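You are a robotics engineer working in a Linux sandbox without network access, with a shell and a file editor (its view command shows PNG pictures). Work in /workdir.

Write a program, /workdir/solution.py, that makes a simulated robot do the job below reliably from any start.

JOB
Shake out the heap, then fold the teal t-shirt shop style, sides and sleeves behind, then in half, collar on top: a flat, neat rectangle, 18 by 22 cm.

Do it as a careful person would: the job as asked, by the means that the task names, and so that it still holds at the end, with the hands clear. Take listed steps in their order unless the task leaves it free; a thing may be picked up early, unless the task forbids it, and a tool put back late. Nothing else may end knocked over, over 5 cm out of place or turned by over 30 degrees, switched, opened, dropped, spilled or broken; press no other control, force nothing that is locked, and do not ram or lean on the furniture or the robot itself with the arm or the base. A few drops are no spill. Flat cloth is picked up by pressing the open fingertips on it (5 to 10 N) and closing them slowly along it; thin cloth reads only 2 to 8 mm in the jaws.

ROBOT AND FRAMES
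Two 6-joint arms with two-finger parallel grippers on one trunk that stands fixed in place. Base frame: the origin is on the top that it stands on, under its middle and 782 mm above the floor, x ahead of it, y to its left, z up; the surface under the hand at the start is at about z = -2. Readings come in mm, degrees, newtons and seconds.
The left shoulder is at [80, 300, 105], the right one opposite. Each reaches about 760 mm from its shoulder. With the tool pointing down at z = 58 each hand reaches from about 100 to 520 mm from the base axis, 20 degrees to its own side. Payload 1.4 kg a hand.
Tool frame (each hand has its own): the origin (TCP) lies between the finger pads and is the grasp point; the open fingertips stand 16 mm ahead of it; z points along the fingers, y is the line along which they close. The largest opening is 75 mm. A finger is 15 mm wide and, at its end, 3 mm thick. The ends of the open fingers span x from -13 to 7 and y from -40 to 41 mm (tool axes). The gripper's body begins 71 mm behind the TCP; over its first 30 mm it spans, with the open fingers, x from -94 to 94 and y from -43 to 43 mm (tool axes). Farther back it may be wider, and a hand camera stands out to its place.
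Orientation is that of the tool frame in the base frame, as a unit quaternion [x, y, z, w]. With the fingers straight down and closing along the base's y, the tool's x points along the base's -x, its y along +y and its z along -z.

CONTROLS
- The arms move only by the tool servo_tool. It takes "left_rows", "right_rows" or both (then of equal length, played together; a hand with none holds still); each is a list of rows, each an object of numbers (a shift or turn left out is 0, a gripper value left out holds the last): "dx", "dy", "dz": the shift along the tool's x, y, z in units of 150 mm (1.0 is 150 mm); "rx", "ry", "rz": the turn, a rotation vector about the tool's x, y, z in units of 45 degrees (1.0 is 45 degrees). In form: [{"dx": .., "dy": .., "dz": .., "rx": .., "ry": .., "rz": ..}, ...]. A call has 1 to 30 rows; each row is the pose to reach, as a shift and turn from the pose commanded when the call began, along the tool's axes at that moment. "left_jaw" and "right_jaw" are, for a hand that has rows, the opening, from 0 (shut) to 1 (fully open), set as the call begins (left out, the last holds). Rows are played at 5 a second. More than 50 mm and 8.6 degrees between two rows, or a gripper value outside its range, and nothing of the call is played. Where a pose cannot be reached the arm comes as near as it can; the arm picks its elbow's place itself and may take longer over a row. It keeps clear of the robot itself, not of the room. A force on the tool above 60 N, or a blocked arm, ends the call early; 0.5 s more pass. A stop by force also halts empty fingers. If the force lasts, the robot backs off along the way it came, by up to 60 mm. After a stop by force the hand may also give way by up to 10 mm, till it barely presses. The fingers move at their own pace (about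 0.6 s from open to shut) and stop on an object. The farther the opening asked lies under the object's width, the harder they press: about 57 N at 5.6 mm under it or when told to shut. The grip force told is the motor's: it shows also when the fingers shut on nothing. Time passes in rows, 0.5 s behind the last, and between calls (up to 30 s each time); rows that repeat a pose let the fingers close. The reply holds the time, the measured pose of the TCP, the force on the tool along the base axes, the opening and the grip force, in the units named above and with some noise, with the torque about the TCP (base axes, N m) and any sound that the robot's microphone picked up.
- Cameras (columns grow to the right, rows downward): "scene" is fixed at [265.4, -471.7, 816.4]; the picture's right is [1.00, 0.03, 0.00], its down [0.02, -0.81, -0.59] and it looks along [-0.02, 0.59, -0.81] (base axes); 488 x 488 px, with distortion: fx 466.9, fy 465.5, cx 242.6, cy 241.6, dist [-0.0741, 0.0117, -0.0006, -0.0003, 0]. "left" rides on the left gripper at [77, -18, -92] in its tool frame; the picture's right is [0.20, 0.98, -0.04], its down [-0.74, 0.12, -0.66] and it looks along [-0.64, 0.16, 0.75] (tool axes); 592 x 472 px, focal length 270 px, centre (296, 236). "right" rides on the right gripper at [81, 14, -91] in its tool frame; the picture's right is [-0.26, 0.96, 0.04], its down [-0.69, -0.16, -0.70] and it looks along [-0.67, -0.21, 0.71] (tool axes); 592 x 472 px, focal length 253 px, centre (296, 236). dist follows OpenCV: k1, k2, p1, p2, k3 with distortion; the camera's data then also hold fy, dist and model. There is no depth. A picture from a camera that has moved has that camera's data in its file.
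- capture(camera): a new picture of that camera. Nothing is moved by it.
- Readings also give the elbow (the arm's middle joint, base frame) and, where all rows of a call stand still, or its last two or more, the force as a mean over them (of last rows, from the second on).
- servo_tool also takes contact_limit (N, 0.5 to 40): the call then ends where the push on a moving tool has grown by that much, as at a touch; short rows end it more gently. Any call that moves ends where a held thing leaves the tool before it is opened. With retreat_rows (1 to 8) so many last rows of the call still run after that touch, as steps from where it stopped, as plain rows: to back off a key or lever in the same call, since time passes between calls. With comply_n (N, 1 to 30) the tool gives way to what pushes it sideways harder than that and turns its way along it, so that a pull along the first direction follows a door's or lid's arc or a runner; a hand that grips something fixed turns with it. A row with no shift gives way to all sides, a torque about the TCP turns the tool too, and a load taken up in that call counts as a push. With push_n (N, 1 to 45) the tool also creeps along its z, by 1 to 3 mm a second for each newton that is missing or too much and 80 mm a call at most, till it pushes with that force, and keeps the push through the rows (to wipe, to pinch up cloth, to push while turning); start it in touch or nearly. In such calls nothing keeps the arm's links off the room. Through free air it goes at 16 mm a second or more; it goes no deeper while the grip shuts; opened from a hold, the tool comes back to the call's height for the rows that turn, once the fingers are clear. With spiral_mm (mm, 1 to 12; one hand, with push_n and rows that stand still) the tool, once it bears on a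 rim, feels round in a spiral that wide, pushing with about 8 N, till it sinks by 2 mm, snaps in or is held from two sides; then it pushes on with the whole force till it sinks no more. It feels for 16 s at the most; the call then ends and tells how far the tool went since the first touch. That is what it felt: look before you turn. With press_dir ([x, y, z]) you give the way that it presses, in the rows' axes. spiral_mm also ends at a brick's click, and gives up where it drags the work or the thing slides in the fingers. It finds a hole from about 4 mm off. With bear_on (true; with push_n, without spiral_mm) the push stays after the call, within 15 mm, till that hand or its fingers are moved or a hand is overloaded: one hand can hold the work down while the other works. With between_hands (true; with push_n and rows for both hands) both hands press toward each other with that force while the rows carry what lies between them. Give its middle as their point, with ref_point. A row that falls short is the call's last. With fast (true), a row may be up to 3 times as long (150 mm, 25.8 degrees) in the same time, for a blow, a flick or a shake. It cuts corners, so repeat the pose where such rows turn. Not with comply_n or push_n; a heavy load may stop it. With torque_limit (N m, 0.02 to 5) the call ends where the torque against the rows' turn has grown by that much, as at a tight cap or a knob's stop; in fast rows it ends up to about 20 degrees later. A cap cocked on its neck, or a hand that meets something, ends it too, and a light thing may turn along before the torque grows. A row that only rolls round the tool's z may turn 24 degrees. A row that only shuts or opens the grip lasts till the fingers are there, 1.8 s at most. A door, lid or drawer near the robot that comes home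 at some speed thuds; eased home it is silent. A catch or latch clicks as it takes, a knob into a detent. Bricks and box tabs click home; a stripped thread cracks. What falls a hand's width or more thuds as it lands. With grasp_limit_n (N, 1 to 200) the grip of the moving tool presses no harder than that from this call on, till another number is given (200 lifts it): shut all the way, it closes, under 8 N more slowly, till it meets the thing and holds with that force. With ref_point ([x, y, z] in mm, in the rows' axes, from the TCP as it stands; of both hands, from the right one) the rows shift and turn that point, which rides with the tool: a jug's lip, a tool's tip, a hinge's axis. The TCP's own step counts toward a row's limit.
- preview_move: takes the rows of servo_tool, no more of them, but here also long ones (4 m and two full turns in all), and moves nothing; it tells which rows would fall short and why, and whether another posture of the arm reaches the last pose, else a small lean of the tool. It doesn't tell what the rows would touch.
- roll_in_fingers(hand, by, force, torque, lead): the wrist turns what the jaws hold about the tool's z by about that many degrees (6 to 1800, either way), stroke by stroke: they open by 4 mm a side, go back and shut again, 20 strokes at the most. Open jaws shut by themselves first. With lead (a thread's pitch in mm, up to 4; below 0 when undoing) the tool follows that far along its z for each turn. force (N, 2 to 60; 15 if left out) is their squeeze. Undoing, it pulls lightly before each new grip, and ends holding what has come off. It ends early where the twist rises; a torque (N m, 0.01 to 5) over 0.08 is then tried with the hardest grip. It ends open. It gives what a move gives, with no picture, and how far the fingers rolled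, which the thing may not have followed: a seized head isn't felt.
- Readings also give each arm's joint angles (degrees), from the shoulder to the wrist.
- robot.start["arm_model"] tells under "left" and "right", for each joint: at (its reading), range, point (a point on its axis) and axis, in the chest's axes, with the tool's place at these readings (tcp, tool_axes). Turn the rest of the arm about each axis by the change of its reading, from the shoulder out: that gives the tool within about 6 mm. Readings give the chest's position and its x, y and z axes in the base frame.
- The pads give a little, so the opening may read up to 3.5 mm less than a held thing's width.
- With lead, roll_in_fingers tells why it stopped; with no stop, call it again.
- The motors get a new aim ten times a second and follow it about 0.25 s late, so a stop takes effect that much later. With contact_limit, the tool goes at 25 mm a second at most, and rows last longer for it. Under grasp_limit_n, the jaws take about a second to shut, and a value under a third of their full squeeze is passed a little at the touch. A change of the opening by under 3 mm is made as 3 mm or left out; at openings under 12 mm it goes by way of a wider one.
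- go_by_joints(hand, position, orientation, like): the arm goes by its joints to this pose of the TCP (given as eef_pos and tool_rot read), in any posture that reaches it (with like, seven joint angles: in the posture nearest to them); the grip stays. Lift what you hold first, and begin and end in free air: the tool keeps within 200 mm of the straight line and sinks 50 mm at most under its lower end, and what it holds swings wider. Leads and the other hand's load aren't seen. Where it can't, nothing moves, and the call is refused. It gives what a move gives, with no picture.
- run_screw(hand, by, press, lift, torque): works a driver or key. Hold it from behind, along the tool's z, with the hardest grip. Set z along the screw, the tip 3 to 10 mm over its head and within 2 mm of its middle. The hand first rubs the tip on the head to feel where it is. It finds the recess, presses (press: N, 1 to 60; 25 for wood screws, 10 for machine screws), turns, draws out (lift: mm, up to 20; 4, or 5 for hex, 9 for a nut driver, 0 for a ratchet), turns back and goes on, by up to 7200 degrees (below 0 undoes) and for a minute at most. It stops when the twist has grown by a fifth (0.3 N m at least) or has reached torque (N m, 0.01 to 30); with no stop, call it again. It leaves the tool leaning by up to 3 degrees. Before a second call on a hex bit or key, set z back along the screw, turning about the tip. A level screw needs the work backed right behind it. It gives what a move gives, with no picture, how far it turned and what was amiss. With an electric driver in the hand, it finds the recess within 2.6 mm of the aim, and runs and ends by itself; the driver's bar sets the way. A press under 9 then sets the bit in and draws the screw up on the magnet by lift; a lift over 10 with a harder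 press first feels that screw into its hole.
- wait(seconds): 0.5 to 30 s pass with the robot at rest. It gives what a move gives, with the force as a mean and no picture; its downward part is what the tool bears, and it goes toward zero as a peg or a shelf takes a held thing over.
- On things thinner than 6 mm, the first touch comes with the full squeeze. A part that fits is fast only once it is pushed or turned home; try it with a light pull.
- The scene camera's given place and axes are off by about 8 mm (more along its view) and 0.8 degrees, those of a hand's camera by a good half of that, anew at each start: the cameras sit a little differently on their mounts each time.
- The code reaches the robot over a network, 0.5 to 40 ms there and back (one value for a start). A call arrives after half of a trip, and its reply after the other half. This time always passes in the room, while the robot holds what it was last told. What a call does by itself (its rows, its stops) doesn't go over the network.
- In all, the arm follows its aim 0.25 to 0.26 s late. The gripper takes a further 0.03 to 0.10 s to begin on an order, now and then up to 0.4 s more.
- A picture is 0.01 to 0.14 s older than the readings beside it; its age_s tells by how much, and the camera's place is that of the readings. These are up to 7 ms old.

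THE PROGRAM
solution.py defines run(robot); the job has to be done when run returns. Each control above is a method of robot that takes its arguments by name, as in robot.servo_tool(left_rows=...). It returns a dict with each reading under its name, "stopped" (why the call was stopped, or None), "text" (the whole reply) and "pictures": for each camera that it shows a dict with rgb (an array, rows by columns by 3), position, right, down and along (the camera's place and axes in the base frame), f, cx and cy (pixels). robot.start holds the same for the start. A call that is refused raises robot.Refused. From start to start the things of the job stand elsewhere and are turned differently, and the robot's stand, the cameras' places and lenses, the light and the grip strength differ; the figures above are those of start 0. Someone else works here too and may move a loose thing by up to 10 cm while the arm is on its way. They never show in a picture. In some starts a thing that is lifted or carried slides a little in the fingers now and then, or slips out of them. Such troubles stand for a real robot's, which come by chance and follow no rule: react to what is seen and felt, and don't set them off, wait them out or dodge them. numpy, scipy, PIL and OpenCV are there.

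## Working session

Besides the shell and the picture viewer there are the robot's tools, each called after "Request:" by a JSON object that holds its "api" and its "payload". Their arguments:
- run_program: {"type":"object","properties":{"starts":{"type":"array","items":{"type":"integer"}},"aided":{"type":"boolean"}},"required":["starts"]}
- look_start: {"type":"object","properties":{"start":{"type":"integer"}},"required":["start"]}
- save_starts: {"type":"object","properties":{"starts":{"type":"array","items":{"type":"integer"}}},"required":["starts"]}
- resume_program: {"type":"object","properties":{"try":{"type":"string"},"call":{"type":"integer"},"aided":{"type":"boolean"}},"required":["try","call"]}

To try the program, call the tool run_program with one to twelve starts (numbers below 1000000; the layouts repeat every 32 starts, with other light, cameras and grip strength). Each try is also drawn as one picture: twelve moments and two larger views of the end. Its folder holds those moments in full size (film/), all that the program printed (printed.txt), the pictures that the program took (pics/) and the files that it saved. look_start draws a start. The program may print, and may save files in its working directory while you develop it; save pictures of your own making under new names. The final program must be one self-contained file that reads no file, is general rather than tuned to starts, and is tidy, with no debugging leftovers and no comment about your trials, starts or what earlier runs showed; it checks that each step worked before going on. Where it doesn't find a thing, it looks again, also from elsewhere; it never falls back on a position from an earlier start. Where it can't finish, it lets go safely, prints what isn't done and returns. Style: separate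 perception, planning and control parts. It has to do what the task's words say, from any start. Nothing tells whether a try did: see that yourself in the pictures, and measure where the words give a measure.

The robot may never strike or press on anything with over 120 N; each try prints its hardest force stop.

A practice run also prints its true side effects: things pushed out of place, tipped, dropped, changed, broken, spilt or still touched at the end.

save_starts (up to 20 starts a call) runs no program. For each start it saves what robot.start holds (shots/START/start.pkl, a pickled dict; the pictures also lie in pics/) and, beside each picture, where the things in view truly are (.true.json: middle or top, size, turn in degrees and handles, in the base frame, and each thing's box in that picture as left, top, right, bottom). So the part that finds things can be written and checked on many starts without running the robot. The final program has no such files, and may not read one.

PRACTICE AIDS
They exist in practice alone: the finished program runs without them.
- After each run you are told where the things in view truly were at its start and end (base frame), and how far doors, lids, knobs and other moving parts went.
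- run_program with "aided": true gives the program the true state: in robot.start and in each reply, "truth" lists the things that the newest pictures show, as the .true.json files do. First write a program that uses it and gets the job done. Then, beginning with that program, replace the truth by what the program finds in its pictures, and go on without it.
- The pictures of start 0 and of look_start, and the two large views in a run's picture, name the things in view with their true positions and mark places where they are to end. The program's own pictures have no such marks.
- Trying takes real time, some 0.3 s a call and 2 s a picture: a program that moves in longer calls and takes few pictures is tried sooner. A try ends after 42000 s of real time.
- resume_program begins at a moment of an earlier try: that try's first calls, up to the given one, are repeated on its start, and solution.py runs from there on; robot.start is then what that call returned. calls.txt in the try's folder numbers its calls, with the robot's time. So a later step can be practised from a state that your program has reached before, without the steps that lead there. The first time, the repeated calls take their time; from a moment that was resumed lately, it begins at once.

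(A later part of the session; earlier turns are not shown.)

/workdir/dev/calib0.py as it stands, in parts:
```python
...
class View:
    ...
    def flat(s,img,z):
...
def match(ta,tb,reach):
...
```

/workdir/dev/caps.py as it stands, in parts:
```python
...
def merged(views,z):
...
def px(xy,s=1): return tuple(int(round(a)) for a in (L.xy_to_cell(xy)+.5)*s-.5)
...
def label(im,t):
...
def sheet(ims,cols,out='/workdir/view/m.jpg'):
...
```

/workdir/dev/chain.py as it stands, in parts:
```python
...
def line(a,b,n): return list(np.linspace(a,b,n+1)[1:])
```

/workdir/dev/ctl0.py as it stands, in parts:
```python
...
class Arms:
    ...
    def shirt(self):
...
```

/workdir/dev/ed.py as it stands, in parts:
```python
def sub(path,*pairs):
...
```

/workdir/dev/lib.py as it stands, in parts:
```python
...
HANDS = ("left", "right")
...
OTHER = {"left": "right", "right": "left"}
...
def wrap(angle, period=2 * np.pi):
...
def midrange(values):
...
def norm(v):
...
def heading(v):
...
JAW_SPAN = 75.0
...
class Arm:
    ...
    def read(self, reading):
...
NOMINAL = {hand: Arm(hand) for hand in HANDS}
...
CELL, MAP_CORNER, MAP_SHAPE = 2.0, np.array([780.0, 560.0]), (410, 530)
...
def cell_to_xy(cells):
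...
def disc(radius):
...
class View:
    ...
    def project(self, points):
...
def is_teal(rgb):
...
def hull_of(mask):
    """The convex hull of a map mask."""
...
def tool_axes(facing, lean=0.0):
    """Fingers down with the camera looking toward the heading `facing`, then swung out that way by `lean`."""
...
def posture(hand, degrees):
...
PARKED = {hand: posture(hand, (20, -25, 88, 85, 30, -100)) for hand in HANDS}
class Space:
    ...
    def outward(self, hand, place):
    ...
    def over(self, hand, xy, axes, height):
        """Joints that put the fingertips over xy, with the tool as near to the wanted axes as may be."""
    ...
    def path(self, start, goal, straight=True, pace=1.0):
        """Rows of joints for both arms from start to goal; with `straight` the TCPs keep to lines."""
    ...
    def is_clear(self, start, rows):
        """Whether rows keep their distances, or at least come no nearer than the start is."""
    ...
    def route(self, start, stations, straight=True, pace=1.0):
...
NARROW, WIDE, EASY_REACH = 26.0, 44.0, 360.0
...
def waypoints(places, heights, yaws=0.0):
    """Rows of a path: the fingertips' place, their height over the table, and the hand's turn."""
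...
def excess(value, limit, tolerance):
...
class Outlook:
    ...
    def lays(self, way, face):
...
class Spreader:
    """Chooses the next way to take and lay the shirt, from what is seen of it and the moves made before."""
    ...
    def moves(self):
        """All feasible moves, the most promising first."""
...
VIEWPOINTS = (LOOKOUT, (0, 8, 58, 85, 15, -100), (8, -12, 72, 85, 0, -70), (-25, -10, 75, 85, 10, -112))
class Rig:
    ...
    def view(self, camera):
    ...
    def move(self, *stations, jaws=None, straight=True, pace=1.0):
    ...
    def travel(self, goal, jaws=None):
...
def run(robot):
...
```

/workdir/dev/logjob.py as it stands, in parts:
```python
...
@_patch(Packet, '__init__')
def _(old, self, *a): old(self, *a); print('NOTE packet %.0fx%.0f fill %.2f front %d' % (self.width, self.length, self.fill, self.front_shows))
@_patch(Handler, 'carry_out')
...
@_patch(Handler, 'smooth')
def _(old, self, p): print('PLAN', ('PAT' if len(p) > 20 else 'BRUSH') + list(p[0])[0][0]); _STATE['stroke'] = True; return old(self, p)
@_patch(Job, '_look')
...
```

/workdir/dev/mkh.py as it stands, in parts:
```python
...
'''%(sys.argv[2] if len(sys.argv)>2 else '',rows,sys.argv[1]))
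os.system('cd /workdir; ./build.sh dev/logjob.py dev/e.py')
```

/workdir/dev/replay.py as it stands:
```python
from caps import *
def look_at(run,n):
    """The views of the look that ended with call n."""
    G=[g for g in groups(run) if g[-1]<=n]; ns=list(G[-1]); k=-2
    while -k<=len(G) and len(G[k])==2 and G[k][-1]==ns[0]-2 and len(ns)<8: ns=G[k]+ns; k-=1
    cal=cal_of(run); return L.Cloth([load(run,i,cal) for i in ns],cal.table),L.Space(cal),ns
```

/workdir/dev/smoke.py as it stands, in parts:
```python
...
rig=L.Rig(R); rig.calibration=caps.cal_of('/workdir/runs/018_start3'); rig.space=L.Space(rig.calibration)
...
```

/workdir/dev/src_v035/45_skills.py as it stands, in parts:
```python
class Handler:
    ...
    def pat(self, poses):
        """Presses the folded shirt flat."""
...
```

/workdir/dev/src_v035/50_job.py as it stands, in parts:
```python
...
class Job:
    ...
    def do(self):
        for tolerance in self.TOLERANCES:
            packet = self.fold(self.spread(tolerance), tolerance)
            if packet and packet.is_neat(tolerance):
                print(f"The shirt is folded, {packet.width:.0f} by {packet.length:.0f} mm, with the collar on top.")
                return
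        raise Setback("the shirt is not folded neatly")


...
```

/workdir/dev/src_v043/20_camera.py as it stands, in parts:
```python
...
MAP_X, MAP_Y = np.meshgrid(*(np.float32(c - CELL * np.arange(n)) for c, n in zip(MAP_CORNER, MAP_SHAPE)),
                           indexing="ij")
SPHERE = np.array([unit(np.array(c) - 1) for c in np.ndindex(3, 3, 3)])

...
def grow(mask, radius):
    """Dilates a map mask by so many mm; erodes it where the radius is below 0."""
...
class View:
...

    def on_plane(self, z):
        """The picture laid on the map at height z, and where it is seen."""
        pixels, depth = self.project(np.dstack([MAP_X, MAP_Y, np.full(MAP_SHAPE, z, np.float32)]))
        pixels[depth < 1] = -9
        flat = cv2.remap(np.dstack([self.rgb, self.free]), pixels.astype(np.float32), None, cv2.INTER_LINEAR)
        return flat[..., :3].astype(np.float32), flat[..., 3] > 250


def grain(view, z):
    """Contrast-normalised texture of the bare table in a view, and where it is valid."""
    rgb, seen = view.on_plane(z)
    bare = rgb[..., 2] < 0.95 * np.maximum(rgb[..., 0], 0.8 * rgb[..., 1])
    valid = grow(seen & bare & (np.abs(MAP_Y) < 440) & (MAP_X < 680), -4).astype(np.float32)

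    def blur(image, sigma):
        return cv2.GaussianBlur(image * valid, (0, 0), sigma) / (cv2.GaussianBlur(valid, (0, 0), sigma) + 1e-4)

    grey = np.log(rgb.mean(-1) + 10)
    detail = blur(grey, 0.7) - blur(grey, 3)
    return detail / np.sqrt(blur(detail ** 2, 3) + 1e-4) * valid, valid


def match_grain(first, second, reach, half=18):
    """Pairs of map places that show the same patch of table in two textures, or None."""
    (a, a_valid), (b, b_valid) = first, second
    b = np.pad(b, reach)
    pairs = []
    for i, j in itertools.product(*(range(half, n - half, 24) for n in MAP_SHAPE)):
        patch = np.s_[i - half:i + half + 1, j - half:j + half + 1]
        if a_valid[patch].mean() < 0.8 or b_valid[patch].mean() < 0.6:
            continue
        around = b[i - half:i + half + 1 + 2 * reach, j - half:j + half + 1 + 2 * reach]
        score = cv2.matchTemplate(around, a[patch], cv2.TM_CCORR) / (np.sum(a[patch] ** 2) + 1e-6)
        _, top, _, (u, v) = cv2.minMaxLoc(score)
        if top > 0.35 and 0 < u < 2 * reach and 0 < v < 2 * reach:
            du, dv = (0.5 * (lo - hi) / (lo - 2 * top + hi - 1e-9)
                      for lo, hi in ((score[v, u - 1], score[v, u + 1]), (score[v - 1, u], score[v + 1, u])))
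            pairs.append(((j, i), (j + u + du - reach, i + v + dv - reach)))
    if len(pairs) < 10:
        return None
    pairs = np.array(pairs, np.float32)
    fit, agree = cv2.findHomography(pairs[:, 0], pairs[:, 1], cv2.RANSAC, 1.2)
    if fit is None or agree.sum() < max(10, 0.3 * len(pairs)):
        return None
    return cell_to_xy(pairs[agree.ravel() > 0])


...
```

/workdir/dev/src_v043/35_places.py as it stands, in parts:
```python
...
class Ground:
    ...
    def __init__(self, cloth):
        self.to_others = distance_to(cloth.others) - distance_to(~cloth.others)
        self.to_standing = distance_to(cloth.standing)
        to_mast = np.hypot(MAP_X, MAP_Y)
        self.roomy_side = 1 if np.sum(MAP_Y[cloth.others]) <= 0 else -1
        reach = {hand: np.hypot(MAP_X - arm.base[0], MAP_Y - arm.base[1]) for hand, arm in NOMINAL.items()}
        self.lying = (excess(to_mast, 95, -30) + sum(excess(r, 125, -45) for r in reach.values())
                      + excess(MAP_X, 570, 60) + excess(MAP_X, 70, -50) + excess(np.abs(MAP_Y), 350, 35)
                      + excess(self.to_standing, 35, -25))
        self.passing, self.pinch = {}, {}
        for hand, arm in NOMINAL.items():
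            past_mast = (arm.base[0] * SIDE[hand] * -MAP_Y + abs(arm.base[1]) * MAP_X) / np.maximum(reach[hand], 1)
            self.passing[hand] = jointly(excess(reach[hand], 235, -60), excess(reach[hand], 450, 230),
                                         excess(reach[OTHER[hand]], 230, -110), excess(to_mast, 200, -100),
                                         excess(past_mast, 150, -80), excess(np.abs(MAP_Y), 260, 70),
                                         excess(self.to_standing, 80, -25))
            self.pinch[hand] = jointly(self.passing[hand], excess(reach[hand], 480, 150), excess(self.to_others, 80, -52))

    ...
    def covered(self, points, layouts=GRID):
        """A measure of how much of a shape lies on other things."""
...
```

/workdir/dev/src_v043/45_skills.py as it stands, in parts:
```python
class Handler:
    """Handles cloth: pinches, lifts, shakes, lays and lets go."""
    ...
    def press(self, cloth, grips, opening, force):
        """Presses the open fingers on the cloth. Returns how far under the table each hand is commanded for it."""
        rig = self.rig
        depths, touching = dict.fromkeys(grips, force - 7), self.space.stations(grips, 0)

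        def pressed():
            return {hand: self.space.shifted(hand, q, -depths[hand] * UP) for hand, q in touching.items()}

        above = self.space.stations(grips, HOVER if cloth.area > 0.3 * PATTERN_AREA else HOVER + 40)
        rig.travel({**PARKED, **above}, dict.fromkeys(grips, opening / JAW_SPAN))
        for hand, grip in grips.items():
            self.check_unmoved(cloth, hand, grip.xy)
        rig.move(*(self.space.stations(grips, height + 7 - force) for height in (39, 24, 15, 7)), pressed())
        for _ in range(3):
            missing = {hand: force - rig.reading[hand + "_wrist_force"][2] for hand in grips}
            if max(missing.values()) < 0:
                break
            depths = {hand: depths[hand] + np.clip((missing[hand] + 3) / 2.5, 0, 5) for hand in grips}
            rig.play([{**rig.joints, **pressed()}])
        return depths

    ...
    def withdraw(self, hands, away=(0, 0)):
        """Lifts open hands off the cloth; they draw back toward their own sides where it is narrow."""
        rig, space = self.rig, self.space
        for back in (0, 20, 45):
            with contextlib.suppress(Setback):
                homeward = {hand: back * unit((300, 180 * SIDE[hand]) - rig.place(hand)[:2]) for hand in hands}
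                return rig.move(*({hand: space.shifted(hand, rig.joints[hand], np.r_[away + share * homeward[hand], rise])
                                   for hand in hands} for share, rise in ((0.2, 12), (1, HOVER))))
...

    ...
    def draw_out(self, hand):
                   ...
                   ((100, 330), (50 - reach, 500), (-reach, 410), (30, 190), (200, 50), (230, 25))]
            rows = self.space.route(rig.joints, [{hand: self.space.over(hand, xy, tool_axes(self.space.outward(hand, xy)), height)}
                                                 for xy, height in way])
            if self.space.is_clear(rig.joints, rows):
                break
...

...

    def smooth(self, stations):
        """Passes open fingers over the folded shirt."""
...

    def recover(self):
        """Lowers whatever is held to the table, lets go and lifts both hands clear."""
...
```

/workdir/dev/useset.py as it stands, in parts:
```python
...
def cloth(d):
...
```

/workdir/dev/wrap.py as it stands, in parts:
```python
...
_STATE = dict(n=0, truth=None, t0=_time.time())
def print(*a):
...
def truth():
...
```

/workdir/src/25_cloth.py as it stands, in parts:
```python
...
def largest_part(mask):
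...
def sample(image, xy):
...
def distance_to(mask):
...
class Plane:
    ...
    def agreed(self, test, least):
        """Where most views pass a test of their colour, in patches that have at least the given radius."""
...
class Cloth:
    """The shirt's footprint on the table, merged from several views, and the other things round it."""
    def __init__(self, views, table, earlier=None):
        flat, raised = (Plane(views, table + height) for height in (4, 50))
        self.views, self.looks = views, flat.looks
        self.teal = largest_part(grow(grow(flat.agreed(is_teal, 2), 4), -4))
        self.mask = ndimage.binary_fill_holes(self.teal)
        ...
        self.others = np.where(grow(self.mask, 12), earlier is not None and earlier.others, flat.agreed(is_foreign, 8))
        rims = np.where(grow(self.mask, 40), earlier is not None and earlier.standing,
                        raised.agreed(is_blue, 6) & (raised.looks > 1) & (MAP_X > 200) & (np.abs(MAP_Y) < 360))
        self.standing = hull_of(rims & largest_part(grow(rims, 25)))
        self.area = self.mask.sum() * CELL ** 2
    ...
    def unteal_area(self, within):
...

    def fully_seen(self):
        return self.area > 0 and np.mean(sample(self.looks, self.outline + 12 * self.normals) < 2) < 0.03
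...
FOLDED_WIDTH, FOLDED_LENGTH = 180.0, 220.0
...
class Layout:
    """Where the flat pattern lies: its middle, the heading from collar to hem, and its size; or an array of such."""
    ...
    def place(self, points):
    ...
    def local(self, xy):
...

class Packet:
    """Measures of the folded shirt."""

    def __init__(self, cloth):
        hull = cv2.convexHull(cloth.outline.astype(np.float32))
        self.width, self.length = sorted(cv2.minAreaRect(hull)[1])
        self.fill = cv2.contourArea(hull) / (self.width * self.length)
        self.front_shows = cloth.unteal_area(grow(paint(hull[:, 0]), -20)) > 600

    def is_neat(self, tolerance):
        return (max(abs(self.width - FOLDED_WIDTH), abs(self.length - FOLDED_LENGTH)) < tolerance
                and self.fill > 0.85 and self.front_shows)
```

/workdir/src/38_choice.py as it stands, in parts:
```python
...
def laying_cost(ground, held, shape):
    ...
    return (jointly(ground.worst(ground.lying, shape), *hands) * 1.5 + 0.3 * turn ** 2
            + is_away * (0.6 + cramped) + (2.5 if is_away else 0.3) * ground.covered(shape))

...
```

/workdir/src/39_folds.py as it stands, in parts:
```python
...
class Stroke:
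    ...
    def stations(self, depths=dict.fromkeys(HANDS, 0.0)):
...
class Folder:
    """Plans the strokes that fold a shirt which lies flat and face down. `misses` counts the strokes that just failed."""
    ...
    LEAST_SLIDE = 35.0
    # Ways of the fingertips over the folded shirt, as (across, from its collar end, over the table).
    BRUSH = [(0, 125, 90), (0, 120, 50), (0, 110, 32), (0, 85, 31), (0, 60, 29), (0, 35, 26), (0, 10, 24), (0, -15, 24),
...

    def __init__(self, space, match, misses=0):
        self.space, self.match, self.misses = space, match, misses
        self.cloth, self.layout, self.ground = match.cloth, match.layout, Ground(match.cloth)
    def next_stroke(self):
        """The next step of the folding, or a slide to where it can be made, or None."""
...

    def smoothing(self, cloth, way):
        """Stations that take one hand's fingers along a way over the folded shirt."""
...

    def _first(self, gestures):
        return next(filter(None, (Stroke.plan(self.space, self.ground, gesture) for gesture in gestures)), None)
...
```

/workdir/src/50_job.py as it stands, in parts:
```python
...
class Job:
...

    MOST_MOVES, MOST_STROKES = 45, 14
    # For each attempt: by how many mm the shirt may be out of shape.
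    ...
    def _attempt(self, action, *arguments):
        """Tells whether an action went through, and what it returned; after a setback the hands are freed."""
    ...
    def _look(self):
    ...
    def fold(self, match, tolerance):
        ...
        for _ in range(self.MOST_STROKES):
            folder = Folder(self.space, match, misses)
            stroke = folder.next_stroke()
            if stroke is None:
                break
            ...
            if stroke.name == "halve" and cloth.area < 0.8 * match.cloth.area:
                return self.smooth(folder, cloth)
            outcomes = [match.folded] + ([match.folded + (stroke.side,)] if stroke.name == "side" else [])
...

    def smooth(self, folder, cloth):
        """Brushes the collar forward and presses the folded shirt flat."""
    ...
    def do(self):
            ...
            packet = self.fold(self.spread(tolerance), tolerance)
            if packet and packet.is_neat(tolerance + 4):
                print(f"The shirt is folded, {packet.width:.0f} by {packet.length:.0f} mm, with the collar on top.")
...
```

```bash
cd /workdir/dev; cat > t.py <<'E'
import ed
ed.sub('src/25_cloth.py',
'''        rims = np.where(grow(self.mask, 40), earlier is not None and earlier.standing,
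                        raised.agreed(is_blue, 6) & (raised.looks > 1) & (MAP_X > 200) & (np.abs(MAP_Y) < 360))
''','''        self.others_at_first = self.others if earlier is None else earlier.others_at_first
        rims = np.where(grow(self.mask, 40), earlier is not None and earlier.standing,
                        raised.agreed(is_blue, 6) & (raised.looks > 1) & OPEN_TABLE)
''',
'''    def fully_seen(self):''','''    def drift(self):
        """How far the largest of the other things has been dragged beyond the place where it lay at first."""
        return distance_to(self.others_at_first)[largest_part(self.others & OPEN_TABLE) & (MAP_X < 600)].max(initial=0)

    def fully_seen(self):''')
ed.sub('src/20_camera.py','SPHERE = np.array','OPEN_TABLE = (MAP_X > 200) & (np.abs(MAP_Y) < 340)\nSPHERE = np.array')
ed.sub('src/35_places.py','''        to_mast = np.hypot(MAP_X, MAP_Y)
''','''        self.wariness = np.interp(cloth.drift(), (9, 25), (0.3, 4.0))
        to_mast = np.hypot(MAP_X, MAP_Y)
''')
ed.sub('src/38_choice.py','(2.5 if is_away else 0.3) * ground.covered(shape)','max(2.5 * is_away, ground.wariness) * ground.covered(shape)')
E
python3 t.py; ../build.sh final; cat > t.py <<'E'
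from replay import *
from multiprocessing import Pool
cv2.setNumThreads(1)
def f(run):
    E=None; o=[]
    for n in [int(l.split()[1]) for l in open(run+'/log.txt') if l.startswith('LOOK')]:
        C,S,_=look_at(run,n); E=L.Cloth(C.views,S.table,E); o.append('%.0f'%E.drift())
    return run[-3:]+': '+' '.join(o)
with Pool(2) as p:
    for r in p.imap(f,sorted(glob.glob('/workdir/runs/043_*')+glob.glob('/workdir/runs/035_*'))): print(r)
E
python3 t.py; grep -n "def ideal" -A12 feas.py
```

```text
128: 0 2 2 2 2 4 2 2 4 4 2 2 2 2 4 2 2 2 2 2 4 2 2
131: 0 2 2 2 2 2 2 2 2 2 2 2 2 2 2 2 2 2 2 2 2 2 2
132: 0 6 6 6 6 6 4 4 6 4 6 6 6 4 4 4 4 4 6 4 4 4 4 4
134: 0 4 4 6 6 6 6 6 6 6 6 6 6 6 6 4 6 4 4 4 4 4 4 45 50 50
136: 0 2 2 3 2 2 2 2 2 2 2 2 2 2 2 2 2 2 2 2 2 2 2 2 2
137: 0 4 2 4 3 3 3 3 3 3 3 3 2 0 2 2 2 2 0 4 2 4 2 2
141: 0 2 4 2 4 2 4 4 4 2 2 4 4 4 6 2 4 2 2 2 2 2 4 4
145: 0 2 2 2 2 2 20 22 22 22 22 22 22 22 22 22 22 22 22 44 52 53 53 53 55 55
148: 0 2 4 4 4 4 4 4 2 2 4 2 4
152: 0 3 3 2 2 4 3 2 2 2 4 4
153: 0 4 2 2 2 2 3 2 3 2 2 2 2 3 3 3 3 2 3 2 4 2 2 2 2 2 4 3
155: 0 2 2 2 2 2 2 2 4 4 4 2 4 4 4 4 4
192: 0 2 2 2 2 4 2 2 2 3 2 3 2 2 2 3 2
198: 0 2 4 4 8 8 10 10 10 10 10 8 10 10 8 10 8 9 9 10 9 8 8 8 8 8 8 8 32 20 20 20 20 20 20 20 20 20
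202: 0 2 2 2 2 2 2 2 2 2 2 4 2 2 2
209: 0 4 2 2 4 4 4 4 4 2 2 2 4 4 2 3 4 4 2 0 2 2 2 4 4 4 4 4 4 4 2 3 4
211: 0 2 2 2 2 2 2 2 0 2 2 2 0
213: 0 2 2 2 2 2 4 4 3 2 4
215: 0 2 2 2 2 2 2 2 2 2 2 2 2 2 2 2
218: 0 3 2 2 2 2 2 2 2 2 2 2 2 3 3 2 2
220: 0 2 2 2 4 4 4 4 2 4 4 2 2 2 4 2
221: 0 4 2 2 2 2 3 2 2 2 2 2 2 2 3 3
222: 0 4 4 4 2 2 2 2 2 4 4 2 2 2
223: 0 6 4 6 4 12 6 2 3 3 2 4 4 3 8 4 7 3 4 3 12 12 3 4 2 4 4
7:def ideal(Y,folded,others=None):
8-    C=L.Cloth.__new__(L.Cloth); C.mask=C.teal=L.paint(Y.place(L.shape_with(folded))); C.standing=np.zeros(L.MAP_SHAPE,bool); C.others=C.standing if others is None else others
9-    C.outline=L.outline_of(C.mask); C.normals=L.normals_of(C.outline); C.middle=np.array([L.MAP_X[C.mask].mean(),L.MAP_Y[C.mask].mean()],float); C.area=C.mask.sum()*4; C.print_area=0
10-    M=L.Match.__new__(L.Match); M.cloth,M.folded,M.layout,M.shape=C,folded,Y,L.shape_with(folded); return M
11-def one(a):
12-    op,th,x,y=a; Y=L.Layout((x,y),np.radians(th)); t=time.time()
13-    F=L.Folder(S,ideal(Y,{'far':(),'near':(-1,),'half':(1,-1)}[op]))
14-    if op=='half': ok=F.fold_in_half()
15-    else: s=-1 if op=='far' else 1; ok=F.fold_side(s) and F.free_sleeve(s)
16-    return a,(bool(ok),time.time()-t)
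17-if __name__=='__main__':
18-    TH=range(0,91,15); X=range(250,440,30); Yy=range(150,-100,-30); ops=sys.argv[1:]
19-    with Pool(2) as p: R=dict(p.map(one,[(op,th,x,y) for op in ops for th in TH for x in X for y in Yy],4))
```

```bash
cd /workdir/dev; cat > t.py <<'E'
import ed
ed.sub('src/35_places.py','(9, 25), (0.3, 4.0)','(9, 25), (0.7, 4.0)')
ed.sub('dev/feas.py','C.print_area=0\n','C.print_area=0; C.others_at_first=C.others\n')
ed.sub('src/45_skills.py',('            rows = self.space.route(rig.joints, [{hand: self.space.over(hand, xy, tool_axes','            if self.space.is_clear'),
'''            rows = space.route(rig.joints, [{hand: space.over(hand, xy, tool_axes(space.outward(hand, xy)), height)}
                                            for xy, height in way])
''','''            if self.space.is_clear(rig.joints, rows):''','''            if space.is_clear(rig.joints, rows):''',
'''        rig = self.rig
        rig.travel({OTHER[hand]''','''        rig, space = self.rig, self.space
        rig.travel({OTHER[hand]''')
E
python3 t.py; ../build.sh final; timeout 280 python3 simplan.py 2 0 6 7 9 10 17 20 22 21 29 30; cat > t.py <<'E'
from replay import *
import itertools
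for r,n,hist in (('035_start134',389,['ends']),('035_start134',411,['corners']),('035_start145',337,['ends']),('043_start198',545,['end']),('043_start198',99,['ends']),('043_start198',565,['ends']),('035_start128',58,['end'])):
    run='/workdir/runs/'+r; ns=[int(l.split()[1]) for l in open(run+'/log.txt') if l.startswith('LOOK')]; n=min(ns,key=lambda k:abs(k-n))
    C,S,_=look_at(run,n); S.to_standing=L.distance_to(C.standing); o=[]
    for w in (0.3,0.7,4):
        sp=L.Spreader(S,C,hist,()); sp.ground.wariness=w; m=next(sp.moves()); y=m.lays[0] if m.lays else None
        o.append(m.name+(' %+d(%.0f,%.0f,%.0f)'%(y.sense,*y.layout.middle,np.degrees(y.layout.hemward)) if y else ''))
    print(r,n,o)
E
python3 t.py
```

```text
0 U(380,70,-160) shou<D(320,60,25) sid- sli(370,-30,40) sid+ hal 7s
6 U(380,70,-160) hem>~D(340,50,25) sli(280,60,35) sid- sli(370,10,45) sid+ hal 13s
7 D(380,70,-70) shou<D(320,70,40) sid- sli(380,20,50) sid+ hal 7s
9 D(380,70,-160) hem<D(400,20,-160) side<D(350,-10,-70) shou<~D(340,90,55) sid- sli(370,0,45) sid+ hal 14s
10 U(380,70,-160) shou<D(310,50,20) sid- sli(370,-20,40) sid+ hal 6s
17 U(380,70,20) side>~D(350,40,20) sli(320,70,15) sid- sli(370,-30,40) sid+ hal 21s
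20 U(380,70,-160) hem>~D(340,0,20) sid+ sli(290,120,25) sid- sli(350,20,50) hal 11s
22 D(380,70,-160) side<D(350,-10,-70) shou<D(330,70,30) sid- sli(370,10,45) sid+ hal 10s
21 D(380,70,110) side>~D(360,30,15) sli(310,50,25) sid- sli(380,-30,45) sid+ hal 11s
29 U(380,70,-70) side>~D(360,50,-60) shou<D(330,60,25) sid- sli(370,-0,45) sid+ hal 11s
30 U(380,70,-160) shou<D(350,10,20) sid+ sli(330,130,55) sid- hal 8s
035_start134 389 ['corners -1(390,-30,155)', 'corners -1(390,-30,155)', 'corners -1(370,70,-150)']
035_start134 411 ['side -1(350,-20,60)', 'side -1(350,-20,60)', 'side -1(360,0,55)']
035_start145 343 ['side -1(350,-10,-70)', 'side -1(350,0,-70)', 'side -1(350,30,-65)']
043_start198 545 ['ends -1(440,10,-115)', 'ends -1(380,-30,145)', 'ends -1(380,0,150)']
043_start198 99 ['shoulders -1(300,20,55)', 'shoulders -1(300,20,55)', 'shoulders -1(300,80,40)']
043_start198 565 ['shoulders -1(310,10,5)', 'shoulders -1(310,10,5)', 'side -1(360,10,-70)']
035_start128 59 ['corners -1(390,0,-155)', 'corners -1(390,0,-155)', 'corners -1(380,30,-150)']
```

```bash
cd /workdir/dev; cat > relief.py <<'E'
from replay import *
from multiprocessing import Pool
import itertools,time
cv2.setNumThreads(1)
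def relief(C,table):
    m=L.grow(L.hull_of(C.mask),-6); x,y,w,h=cv2.boundingRect(L.grow(m,20).astype(np.uint8)); box=np.s_[y:y+h,x:x+w]
    H=np.arange(0,72,2.0); sc=[]
    for z in H:
        T=[]
        for v in C.views:
            p,d=v.project(np.dstack([L.MAP_X[box],L.MAP_Y[box],np.full((h,w),table+z)])); p[d<1]=-9
            f=cv2.remap(np.dstack([v.rgb,v.free]),p.astype(np.float32),None,cv2.INTER_LINEAR); seen=L.grow(f[...,3]>250,-6).astype(np.float32)
            g=np.log(f[...,:3].astype(np.float32).mean(-1)+10); B=lambda a,s:cv2.GaussianBlur(a,(0,0),s)
            dd=B(g,0.7)-B(g,3); T.append((dd/np.sqrt(B(dd**2,3)+1e-5)*seen,seen))
        num=sum(a*b for (a,_),(b,_) in itertools.combinations(T,2)); den=sum(a*b for (_,a),(_,b) in itertools.combinations(T,2))
        sc.append(B(num,4)/(B(den,4)+0.1))
    sc=np.array(sc); z=H[sc.argmax(0)]; q=sc.max(0)
    z=cv2.medianBlur(np.where((q>0.3)&m[box],z,0).astype(np.uint8),7)
    return z,q,box,m[box]
def f(a):
    run,n=a; C,S,_=look_at(run,n); t=time.time(); z,q,box,m=relief(C,S.table); t=time.time()-t
    im=merged(C.views,S.table+25)[box]; col=cv2.applyColorMap(np.clip(z*4.6,0,255).astype(np.uint8),cv2.COLORMAP_JET)[...,::-1]
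    tr=C.views[0].truth['top_z']-S.table
    return label(cv2.resize(np.hstack([im,col]),None,fx=1.3,fy=1.3),'%s %d true %.0f'%(run[-3:],z.max(),tr)),(z.max(),tr,np.mean(z[m]>0),t)
if __name__=='__main__':
    J=[]
    for run in sorted(glob.glob('/workdir/runs/%s_*'%sys.argv[1])):
        ls=[l for l in open(run+'/log.txt') if l.startswith(('LOOK','NOTE'))]
        J+=[(run,int(a.split()[1])) for a,b in zip(ls,ls[1:]) if b.startswith('NOTE packet')]
    with Pool(2) as p: R=p.map(f,J)
    sheet([r[0] for r in R],4); A=np.array([r[1] for r in R]); print((A[:,0]-A[:,1]).round(),A.mean(0).round(2).tolist())
E
python3 relief.py '04[23]'
```

```text
[ 5. 34. -2. 24. 24.  2.  5. 30. 22. 24. 32. 23.  6. 40. 37. 26.  4. 32. 10.  9.  4. 30.  4. 26.  8. 19. 23.  9.] [57.5, 39.24, 0.87, 0.47]
```

View /workdir/view/m.jpg

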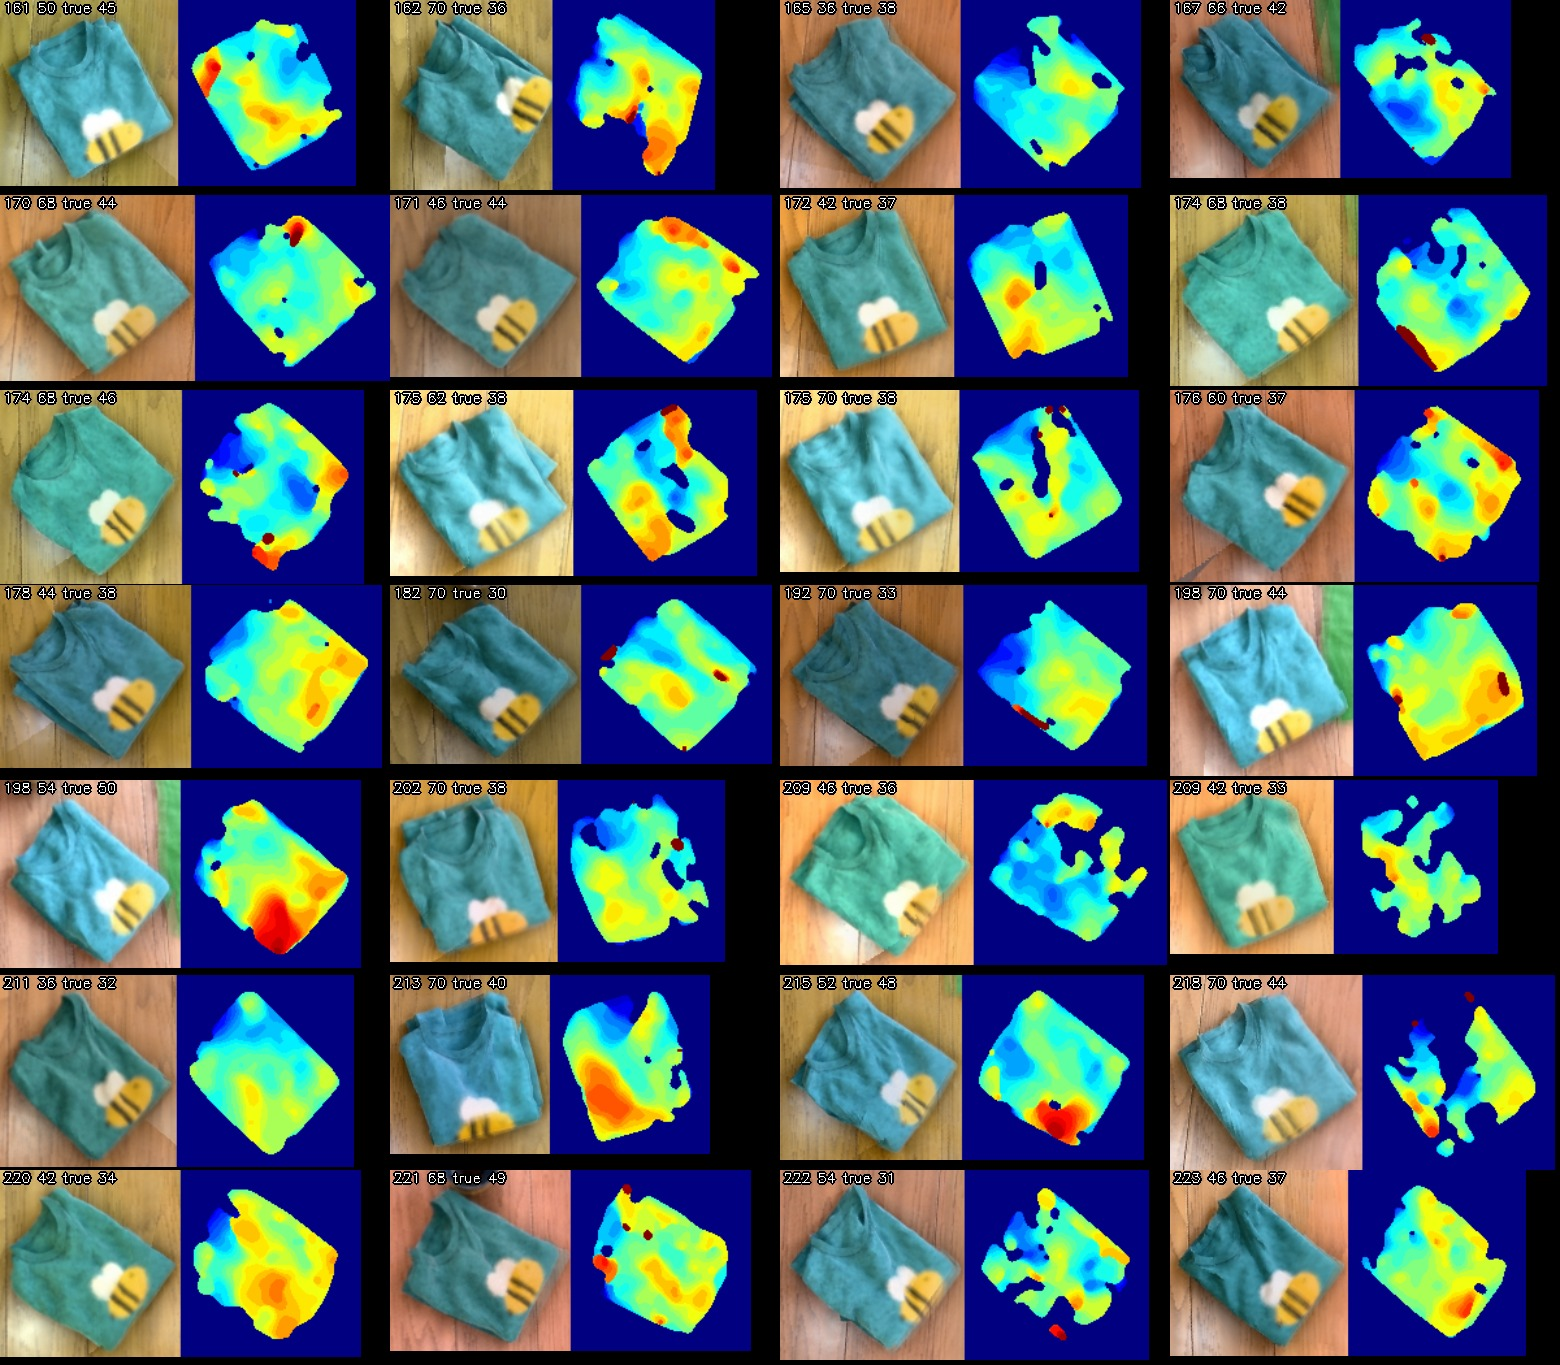

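```bash
cd /workdir/dev; cat > t.py <<'E'
import ed
ed.sub('src/20_camera.py',
('    def on_plane(self, z):','        pixels[depth < 1]'),
'''    def on_plane(self, z, window=np.s_[:]):
        """The picture laid on the map, or a window of it, at height z, and where it is seen."""
        pixels, depth = self.project(np.dstack([MAP_X[window], MAP_Y[window], np.full_like(MAP_X[window], z)]))
''',
('def grain(view, z):','    def blur(image, sigma):'),
'''def texture(rgb, valid):
    """Contrast-normalised fine detail of a picture, and where it is valid."""
''',
'''    grey = np.log(rgb.mean(-1) + 10)
''','''    grey, valid = np.log(rgb.mean(-1) + 10), grow(valid, -4).astype(np.float32)
''',
'def match_grain(','''def grain(view, z):
    """The texture of the bare table in a view."""
    rgb, seen = view.on_plane(z)
    bare = rgb[..., 2] < 0.95 * np.maximum(rgb[..., 0], 0.8 * rgb[..., 1])
    return texture(rgb, seen & bare & (np.abs(MAP_Y) < 440) & (MAP_X < 680))


def match_grain(''')
E
grep -q "^def texture" ../src/20_camera.py || python3 t.py; ../build.sh final; cat > t.py <<'E'
from replay import *
from multiprocessing import Pool
from scipy import ndimage
import itertools
cv2.setNumThreads(1)
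H=np.arange(0,66,3)
def f(a):
    run,n=a; C,S,_=look_at(run,n); inside=L.hull_of(C.mask); win=ndimage.find_objects(L.grow(inside,20).astype(int))[0]; out=[]
    for mode in (0,1):
        N=[];D=[]
        for h in H:
            T=[L.texture(rgb,seen&(L.is_teal(rgb) if mode else True)) for rgb,seen in (v.on_plane(S.table+h,win) for v in C.views)]
            a,b=sum(np.multiply(a,b) for a,b in itertools.combinations(T,2)); N.append(a); D.append(b)
        out.append((np.array(N),np.array(D)))
    return out,inside[win],C.views[0].truth['top_z']-S.table,run[-3:]
J=[]
for run in sorted(glob.glob('/workdir/runs/04[23]_*')):
    ls=[l for l in open(run+'/log.txt') if l.startswith(('LOOK','NOTE'))]
    for i,l in enumerate(ls):
        if l.startswith('NOTE packet'): J+=[(run,int(ls[i-k].split()[1])) for k in (2,1)]
with Pool(2) as p: R=p.map(f,J)
for mode in (0,1):
  for s in (4,6,8):
    for thr in (0.3,0.4):
      for med in (7,13):
        E=[];cov=[]
        for out,m,tr,_ in R:
            N,D=(ndimage.gaussian_filter(a,(0,s,s)) for a in out[mode]); sc=N/(D+0.2)
            z=cv2.medianBlur(np.where((sc.max(0)>thr)&m,H[sc.argmax(0)],0).astype(np.uint8),med); E.append(z.max()-tr); cov.append((z[m]>0).mean())
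        E=np.array(E); print(mode,s,thr,med,'med %.1f  n>8: %d  n<-6: %d  p10 %.0f p90 %.0f cov %.2f'%(np.median(E),(E>8).sum(),(E<-6).sum(),*np.percentile(E,[10,90]),np.mean(cov)))
E
python3 t.py
```

```text
0 4 0.3 7 med 6.3  n>8: 24  n<-6: 0  p10 -1 p90 24 cov 0.82
0 4 0.3 13 med 1.1  n>8: 6  n<-6: 3  p10 -5 p90 10 cov 0.82
0 4 0.4 7 med 4.4  n>8: 14  n<-6: 0  p10 -3 p90 17 cov 0.63
0 4 0.4 13 med 0.5  n>8: 3  n<-6: 7  p10 -7 p90 6 cov 0.63
0 6 0.3 7 med 1.1  n>8: 5  n<-6: 6  p10 -6 p90 7 cov 0.79
0 6 0.3 13 med 0.1  n>8: 3  n<-6: 10  p10 -8 p90 5 cov 0.78
0 6 0.4 7 med 0.2  n>8: 2  n<-6: 9  p10 -7 p90 5 cov 0.57
0 6 0.4 13 med -1.3  n>8: 0  n<-6: 14  p10 -12 p90 4 cov 0.57
0 8 0.3 7 med -0.8  n>8: 3  n<-6: 13  p10 -10 p90 5 cov 0.74
0 8 0.3 13 med -1.9  n>8: 1  n<-6: 13  p10 -10 p90 3 cov 0.74
0 8 0.4 7 med -2.4  n>8: 0  n<-6: 17  p10 -13 p90 4 cov 0.50
0 8 0.4 13 med -2.4  n>8: 0  n<-6: 19  p10 -14 p90 2 cov 0.50
1 4 0.3 7 med 7.9  n>8: 28  n<-6: 1  p10 -2 p90 23 cov 0.74
1 4 0.3 13 med 2.2  n>8: 7  n<-6: 4  p10 -5 p90 9 cov 0.74
1 4 0.4 7 med 4.9  n>8: 19  n<-6: 1  p10 -2 p90 21 cov 0.55
1 4 0.4 13 med 0.6  n>8: 5  n<-6: 6  p10 -6 p90 8 cov 0.55
1 6 0.3 7 med 2.4  n>8: 9  n<-6: 4  p10 -4 p90 10 cov 0.77
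1 6 0.3 13 med 0.5  n>8: 5  n<-6: 6  p10 -6 p90 7 cov 0.76
1 6 0.4 7 med 0.0  n>8: 5  n<-6: 6  p10 -7 p90 8 cov 0.53
1 6 0.4 13 med -1.1  n>8: 2  n<-6: 10  p10 -10 p90 5 cov 0.53
1 8 0.3 7 med -0.6  n>8: 3  n<-6: 7  p10 -7 p90 5 cov 0.78
1 8 0.3 13 med -1.5  n>8: 3  n<-6: 8  p10 -8 p90 5 cov 0.77
1 8 0.4 7 med -1.8  n>8: 1  n<-6: 13  p10 -14 p90 2 cov 0.51
1 8 0.4 13 med -2.8  n>8: 1  n<-6: 14  p10 -15 p90 2 cov 0.50
```

```bash
cd /workdir/dev; cat > t.py <<'E'
import ed
ed.sub('src/25_cloth.py',
'        self.views, self.looks = views, flat.looks\n','        self.views, self.table, self.looks = views, table, flat.looks\n',
'''    def fully_seen(self):''','''    def relief(self):
        """A map of the cloth's height: where the views' textures agree best, and 0 where they do not agree."""
        def agreement(height):
            textures = [texture(*view.on_plane(self.table + height, window)) for view in self.views]
            products = sum(np.multiply(*pair) for pair in itertools.combinations(textures, 2))
            alike, overlap = ndimage.gaussian_filter(products, (0, 5, 5))
            return alike / (overlap + 0.2)

        inside, heights, relief = hull_of(self.mask), np.arange(0, 66, 3), np.zeros(MAP_SHAPE, np.uint8)
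        window = ndimage.find_objects(grow(inside, 20).astype(int))[0]
        scores = np.array(list(map(agreement, heights)))
        relief[window] = heights[scores.argmax(0)] * (scores.max(0) > 0.3)
        return cv2.medianBlur(relief * inside, 9).astype(float)

    def fully_seen(self):''',
('class Packet:',None),
'''class Packet:
    """Measures of the folded shirt."""

    FLAT_HEIGHT = 37.0

    def __init__(self, cloth):
        hull = cv2.convexHull(cloth.outline.astype(np.float32))
        self.width, self.length = sorted(cv2.minAreaRect(hull)[1])
        self.fill = cv2.contourArea(hull) / (self.width * self.length)
        self.inner = grow(hull_of(cloth.mask), -20)
        self.front_shows = cloth.unteal_area(self.inner) > 600
        self.relief = cloth.relief()
        self.bulge = self.relief.max() - self.FLAT_HEIGHT

    def humps(self, count=5, apart=45.0):
        """The highest places, moved in from the edge."""
        heights, places = cv2.GaussianBlur(cv2.dilate(self.relief, disc(16)), (0, 0), 4) * self.inner, []
        while len(places) < count and heights.max() > self.FLAT_HEIGHT - 6:
            places.append(cell_to_xy(cv2.minMaxLoc(heights)[3]))
            heights[np.hypot(MAP_X - places[-1][0], MAP_Y - places[-1][1]) < apart] = 0
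        return places

    def is_neat(self, tolerance):
        return (max(abs(self.width - FOLDED_WIDTH), abs(self.length - FOLDED_LENGTH), self.bulge) < tolerance
                and self.fill > 0.85 and self.front_shows)


''')
ed.sub('src/39_folds.py',
('    # Ways of the fingertips over the folded','\n    def __init__(self, space, match, misses=0)'),'',
('    def smoothing(self, cloth, way):','    def _first('),'')
s=open('/workdir/src/39_folds.py').read().rstrip('\n')
s+='''


class Smoother:
    """Plans the ways of one hand's fingers over the folded shirt, whose collar points along the layout's hemward."""

    # Rows of the brush, as (from the collar end, over the table), and the heights of one pat.
    BRUSH = np.array([(125, 90), (120, 50), (110, 32), (85, 31), (60, 29), (35, 26), (10, 24), (-15, 24), (-25, 70)])
    PAT = (70, 45, 30, 20, 13, 9, 9, 30, 70)

    def __init__(self, space, layout):
        self.space, self.layout = space, layout

    def brush(self, cloth):
        (u, v), (along, heights) = self.layout.local(cloth.outline).T, self.BRUSH.T
        return self._stations(waypoints(self.layout.place((midrange(u), v.min()) + np.outer(along, (0, 1))), heights))

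    def pats(self, places):
        return self._stations(np.vstack([waypoints([xy] * len(self.PAT), self.PAT) for xy in places]))

    def _stations(self, path):
        def misfit(hand):
            reach = path[:, :2] - NOMINAL[hand].base[:2]
            return abs(wrap(heading(reach[0]) - self.layout.hemward)) + excess(norm(reach).max(), 680, 30)

        hand = min(HANDS, key=misfit)
        outward = self.space.outward(hand, path.mean(0))
        axes = tool_axes(outward + np.clip(wrap(self.layout.hemward - outward), -0.5, 0.5), np.radians(38))
        return [{hand: self.space.over(hand, point[:2], axes, point[2])} for point in path
                if sample(self.space.to_standing, point) > 50]


'''
open('/workdir/src/39_folds.py','w').write(s)
ed.sub('src/45_skills.py',('    def smooth(self, stations):','    def recover'),
'''    def smooth(self, stations, opening):
        """Passes open fingers over the folded shirt."""
        if stations:
            self.rig.travel({**PARKED, **stations[0]}, dict.fromkeys(stations[0], opening / JAW_SPAN))
            self.rig.move(*stations[1:])

''')
ed.sub('src/50_job.py',('    def smooth(self, folder, cloth):','    def do('),
'''    def smooth(self, smoother, cloth):
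        """Brushes the collar forward and pats the folded shirt where it stands highest, till it lies flat."""
        self._attempt(lambda: self.handler.smooth(smoother.brush(cloth), 56))
        packet = Packet(self._look())
        for _ in range(self.MOST_PATTINGS):
            humps = packet.humps()
            if packet.bulge < 0 or not humps:
                break
            self._attempt(lambda: self.handler.smooth(smoother.pats(humps), NARROW))
            packet = Packet(self._look())
        return packet

''',
'self.smooth(folder, cloth)','self.smooth(Smoother(self.space, match.layout), cloth)',
'''            folder = Folder(self.space, match, misses)
            stroke = folder.next_stroke()
''','''            stroke = Folder(self.space, match, misses).next_stroke()
''',
'MOST_MOVES, MOST_STROKES = 45, 14','MOST_MOVES, MOST_STROKES, MOST_PATTINGS = 45, 14, 3',
'packet.is_neat(tolerance + 4)','packet.is_neat(tolerance)')
ed.sub('dev/logjob.py',
"print('NOTE packet %.0fx%.0f fill %.2f front %d' % (self.width, self.length, self.fill, self.front_shows))",
"print('NOTE packet %.0fx%.0f %.2f%s h%.0f/%.0f' % (self.width, self.length, self.fill, '' if self.front_shows else ' NOFRONT', self.relief.max(), truth()['top_z'] - a[0].table if truth() else 0))",
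"def _(old, self, p): print('PLAN', ('PAT' if len(p) > 20 else 'BRUSH') + list(p[0])[0][0]); _STATE['stroke'] = True; return old(self, p)",
"def _(old, self, p, o): print('PLAN', ('PAT%d' % (len(p) // 9) if o < 40 else 'BRUSH') + list(p[0])[0][0]); _STATE['stroke'] = True; return old(self, p, o)",
'[850]','[600]')
E
python3 t.py; ../build.sh final; cat smoke.py | head -40; cat > t.py <<'E'
exec(open('smoke.py').read().split('seq=')[0])
import glob,re,time,cv2
ims=[]
for run in sorted(glob.glob('/workdir/runs/043_*')):
    ls=[l for l in open(run+'/log.txt') if l.startswith(('MATCH','LOOK'))]
    h=float(re.search(r',(-?\d+)\)',[l for l in ls if l.startswith('MATCH')][-1]).group(1)); n=int(ls[-2].split()[1])
    C,S,_=replay.look_at(run,n); C=L.Cloth(C.views,S.table); rig.space=S; S.to_standing=L.distance_to(C.standing); rig.travel(L.PARKED)
    t=time.time(); P=L.Packet(C); t=time.time()-t; sm=L.Smoother(S,L.Layout(C.middle,np.radians(h))); H=L.Handler(rig); hs=P.humps()
    try:
        H.smooth(sm.brush(C),56); rig.travel({h:L.posture(h,L.VIEWPOINTS[1]) for h in L.HANDS})
        if hs: H.smooth(sm.pats(hs),26)
        rig.travel({h:L.posture(h,L.LOOKOUT) for h in L.HANDS})
    except L.Setback as e: print('SETBACK',e,[(f.name,f.line[:70]) for f in L._tb.extract_tb(e.__traceback__)[:-1]])
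    col=np.ascontiguousarray(cv2.applyColorMap(np.clip(P.relief*4.6,0,255).astype(np.uint8),cv2.COLORMAP_JET)[...,::-1])
    for p in hs: cv2.circle(col,replay.px(p),4,(0,0,0),1)
    x,y=replay.px(C.middle); ims.append(replay.label(cv2.resize(col[y-80:y+80,x-80:x+80],None,fx=1.4,fy=1.4),'%s %.0f/%.0f %.1fs'%(run[-3:],P.relief.max(),C.views[0].truth['top_z']-S.table,t)))
replay.sheet(ims,6)
E
../build.sh dev/logjob.py; python3 t.py | paste -sd' ' | cut -c1-1500
```

```text
from fake import *
import caps,cv2,types
VERBOSE[0]=False
sys.modules['lib']=L; caps.L=L
import replay; replay.L=L
R=Fake(); _s=R.servo_tool
import io,contextlib
def quiet(**k):
    with contextlib.redirect_stdout(io.StringIO()): return _s(**k)
R.servo_tool=quiet
rig=L.Rig(R); rig.calibration=caps.cal_of('/workdir/runs/018_start3'); rig.space=L.Space(rig.calibration)
seq=iter([('018',24),('018',41),('018',58),('018',81),('018',103),('027',56),('024',29),('024',48),('028',38),('029',26),('029',26),('029',26)]*2)
def look():
    rig.anchor()
    for d in L.VIEWPOINTS[:2]: rig.travel({h:L.posture(h,d) for h in L.HANDS})
    r,n=next(seq); return replay.look_at('/workdir/runs/%s_start3'%r,n)[0]
rig.look=look; L.Handler.check_unmoved=lambda *a:None
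L.Job.TOLERANCES=(28,40)
L.Job(rig).do()
NOTE packet 173x214 0.95 h39/0 PLAN BRUSHr PLAN PAT5r NOTE packet 177x231 0.90 h60/0 PLAN BRUSHl PLAN PAT5r NOTE packet 193x218 0.94 h36/0 PLAN BRUSHr PLAN PAT5r NOTE packet 174x215 0.94 h36/0 PLAN BRUSHr PLAN PAT4r NOTE packet 179x224 0.92 h42/0 PLAN BRUSHr PLAN PAT5r NOTE packet 185x215 0.95 h48/0 PLAN BRUSHr PLAN PAT5r NOTE packet 194x211 0.91 h54/0 PLAN BRUSHr PLAN PAT5r NOTE packet 197x215 0.95 h42/0 PLAN BRUSHr PLAN PAT5r NOTE packet 187x232 0.92 h45/0 PLAN BRUSHl PLAN PAT5r NOTE packet 184x210 0.93 h63/0 PLAN BRUSHl PLAN PAT5l NOTE packet 179x218 0.93 h42/0 PLAN BRUSHr PLAN PAT5r NOTE packet 166x220 0.92 h42/0 PLAN BRUSHr PLAN PAT5r
```

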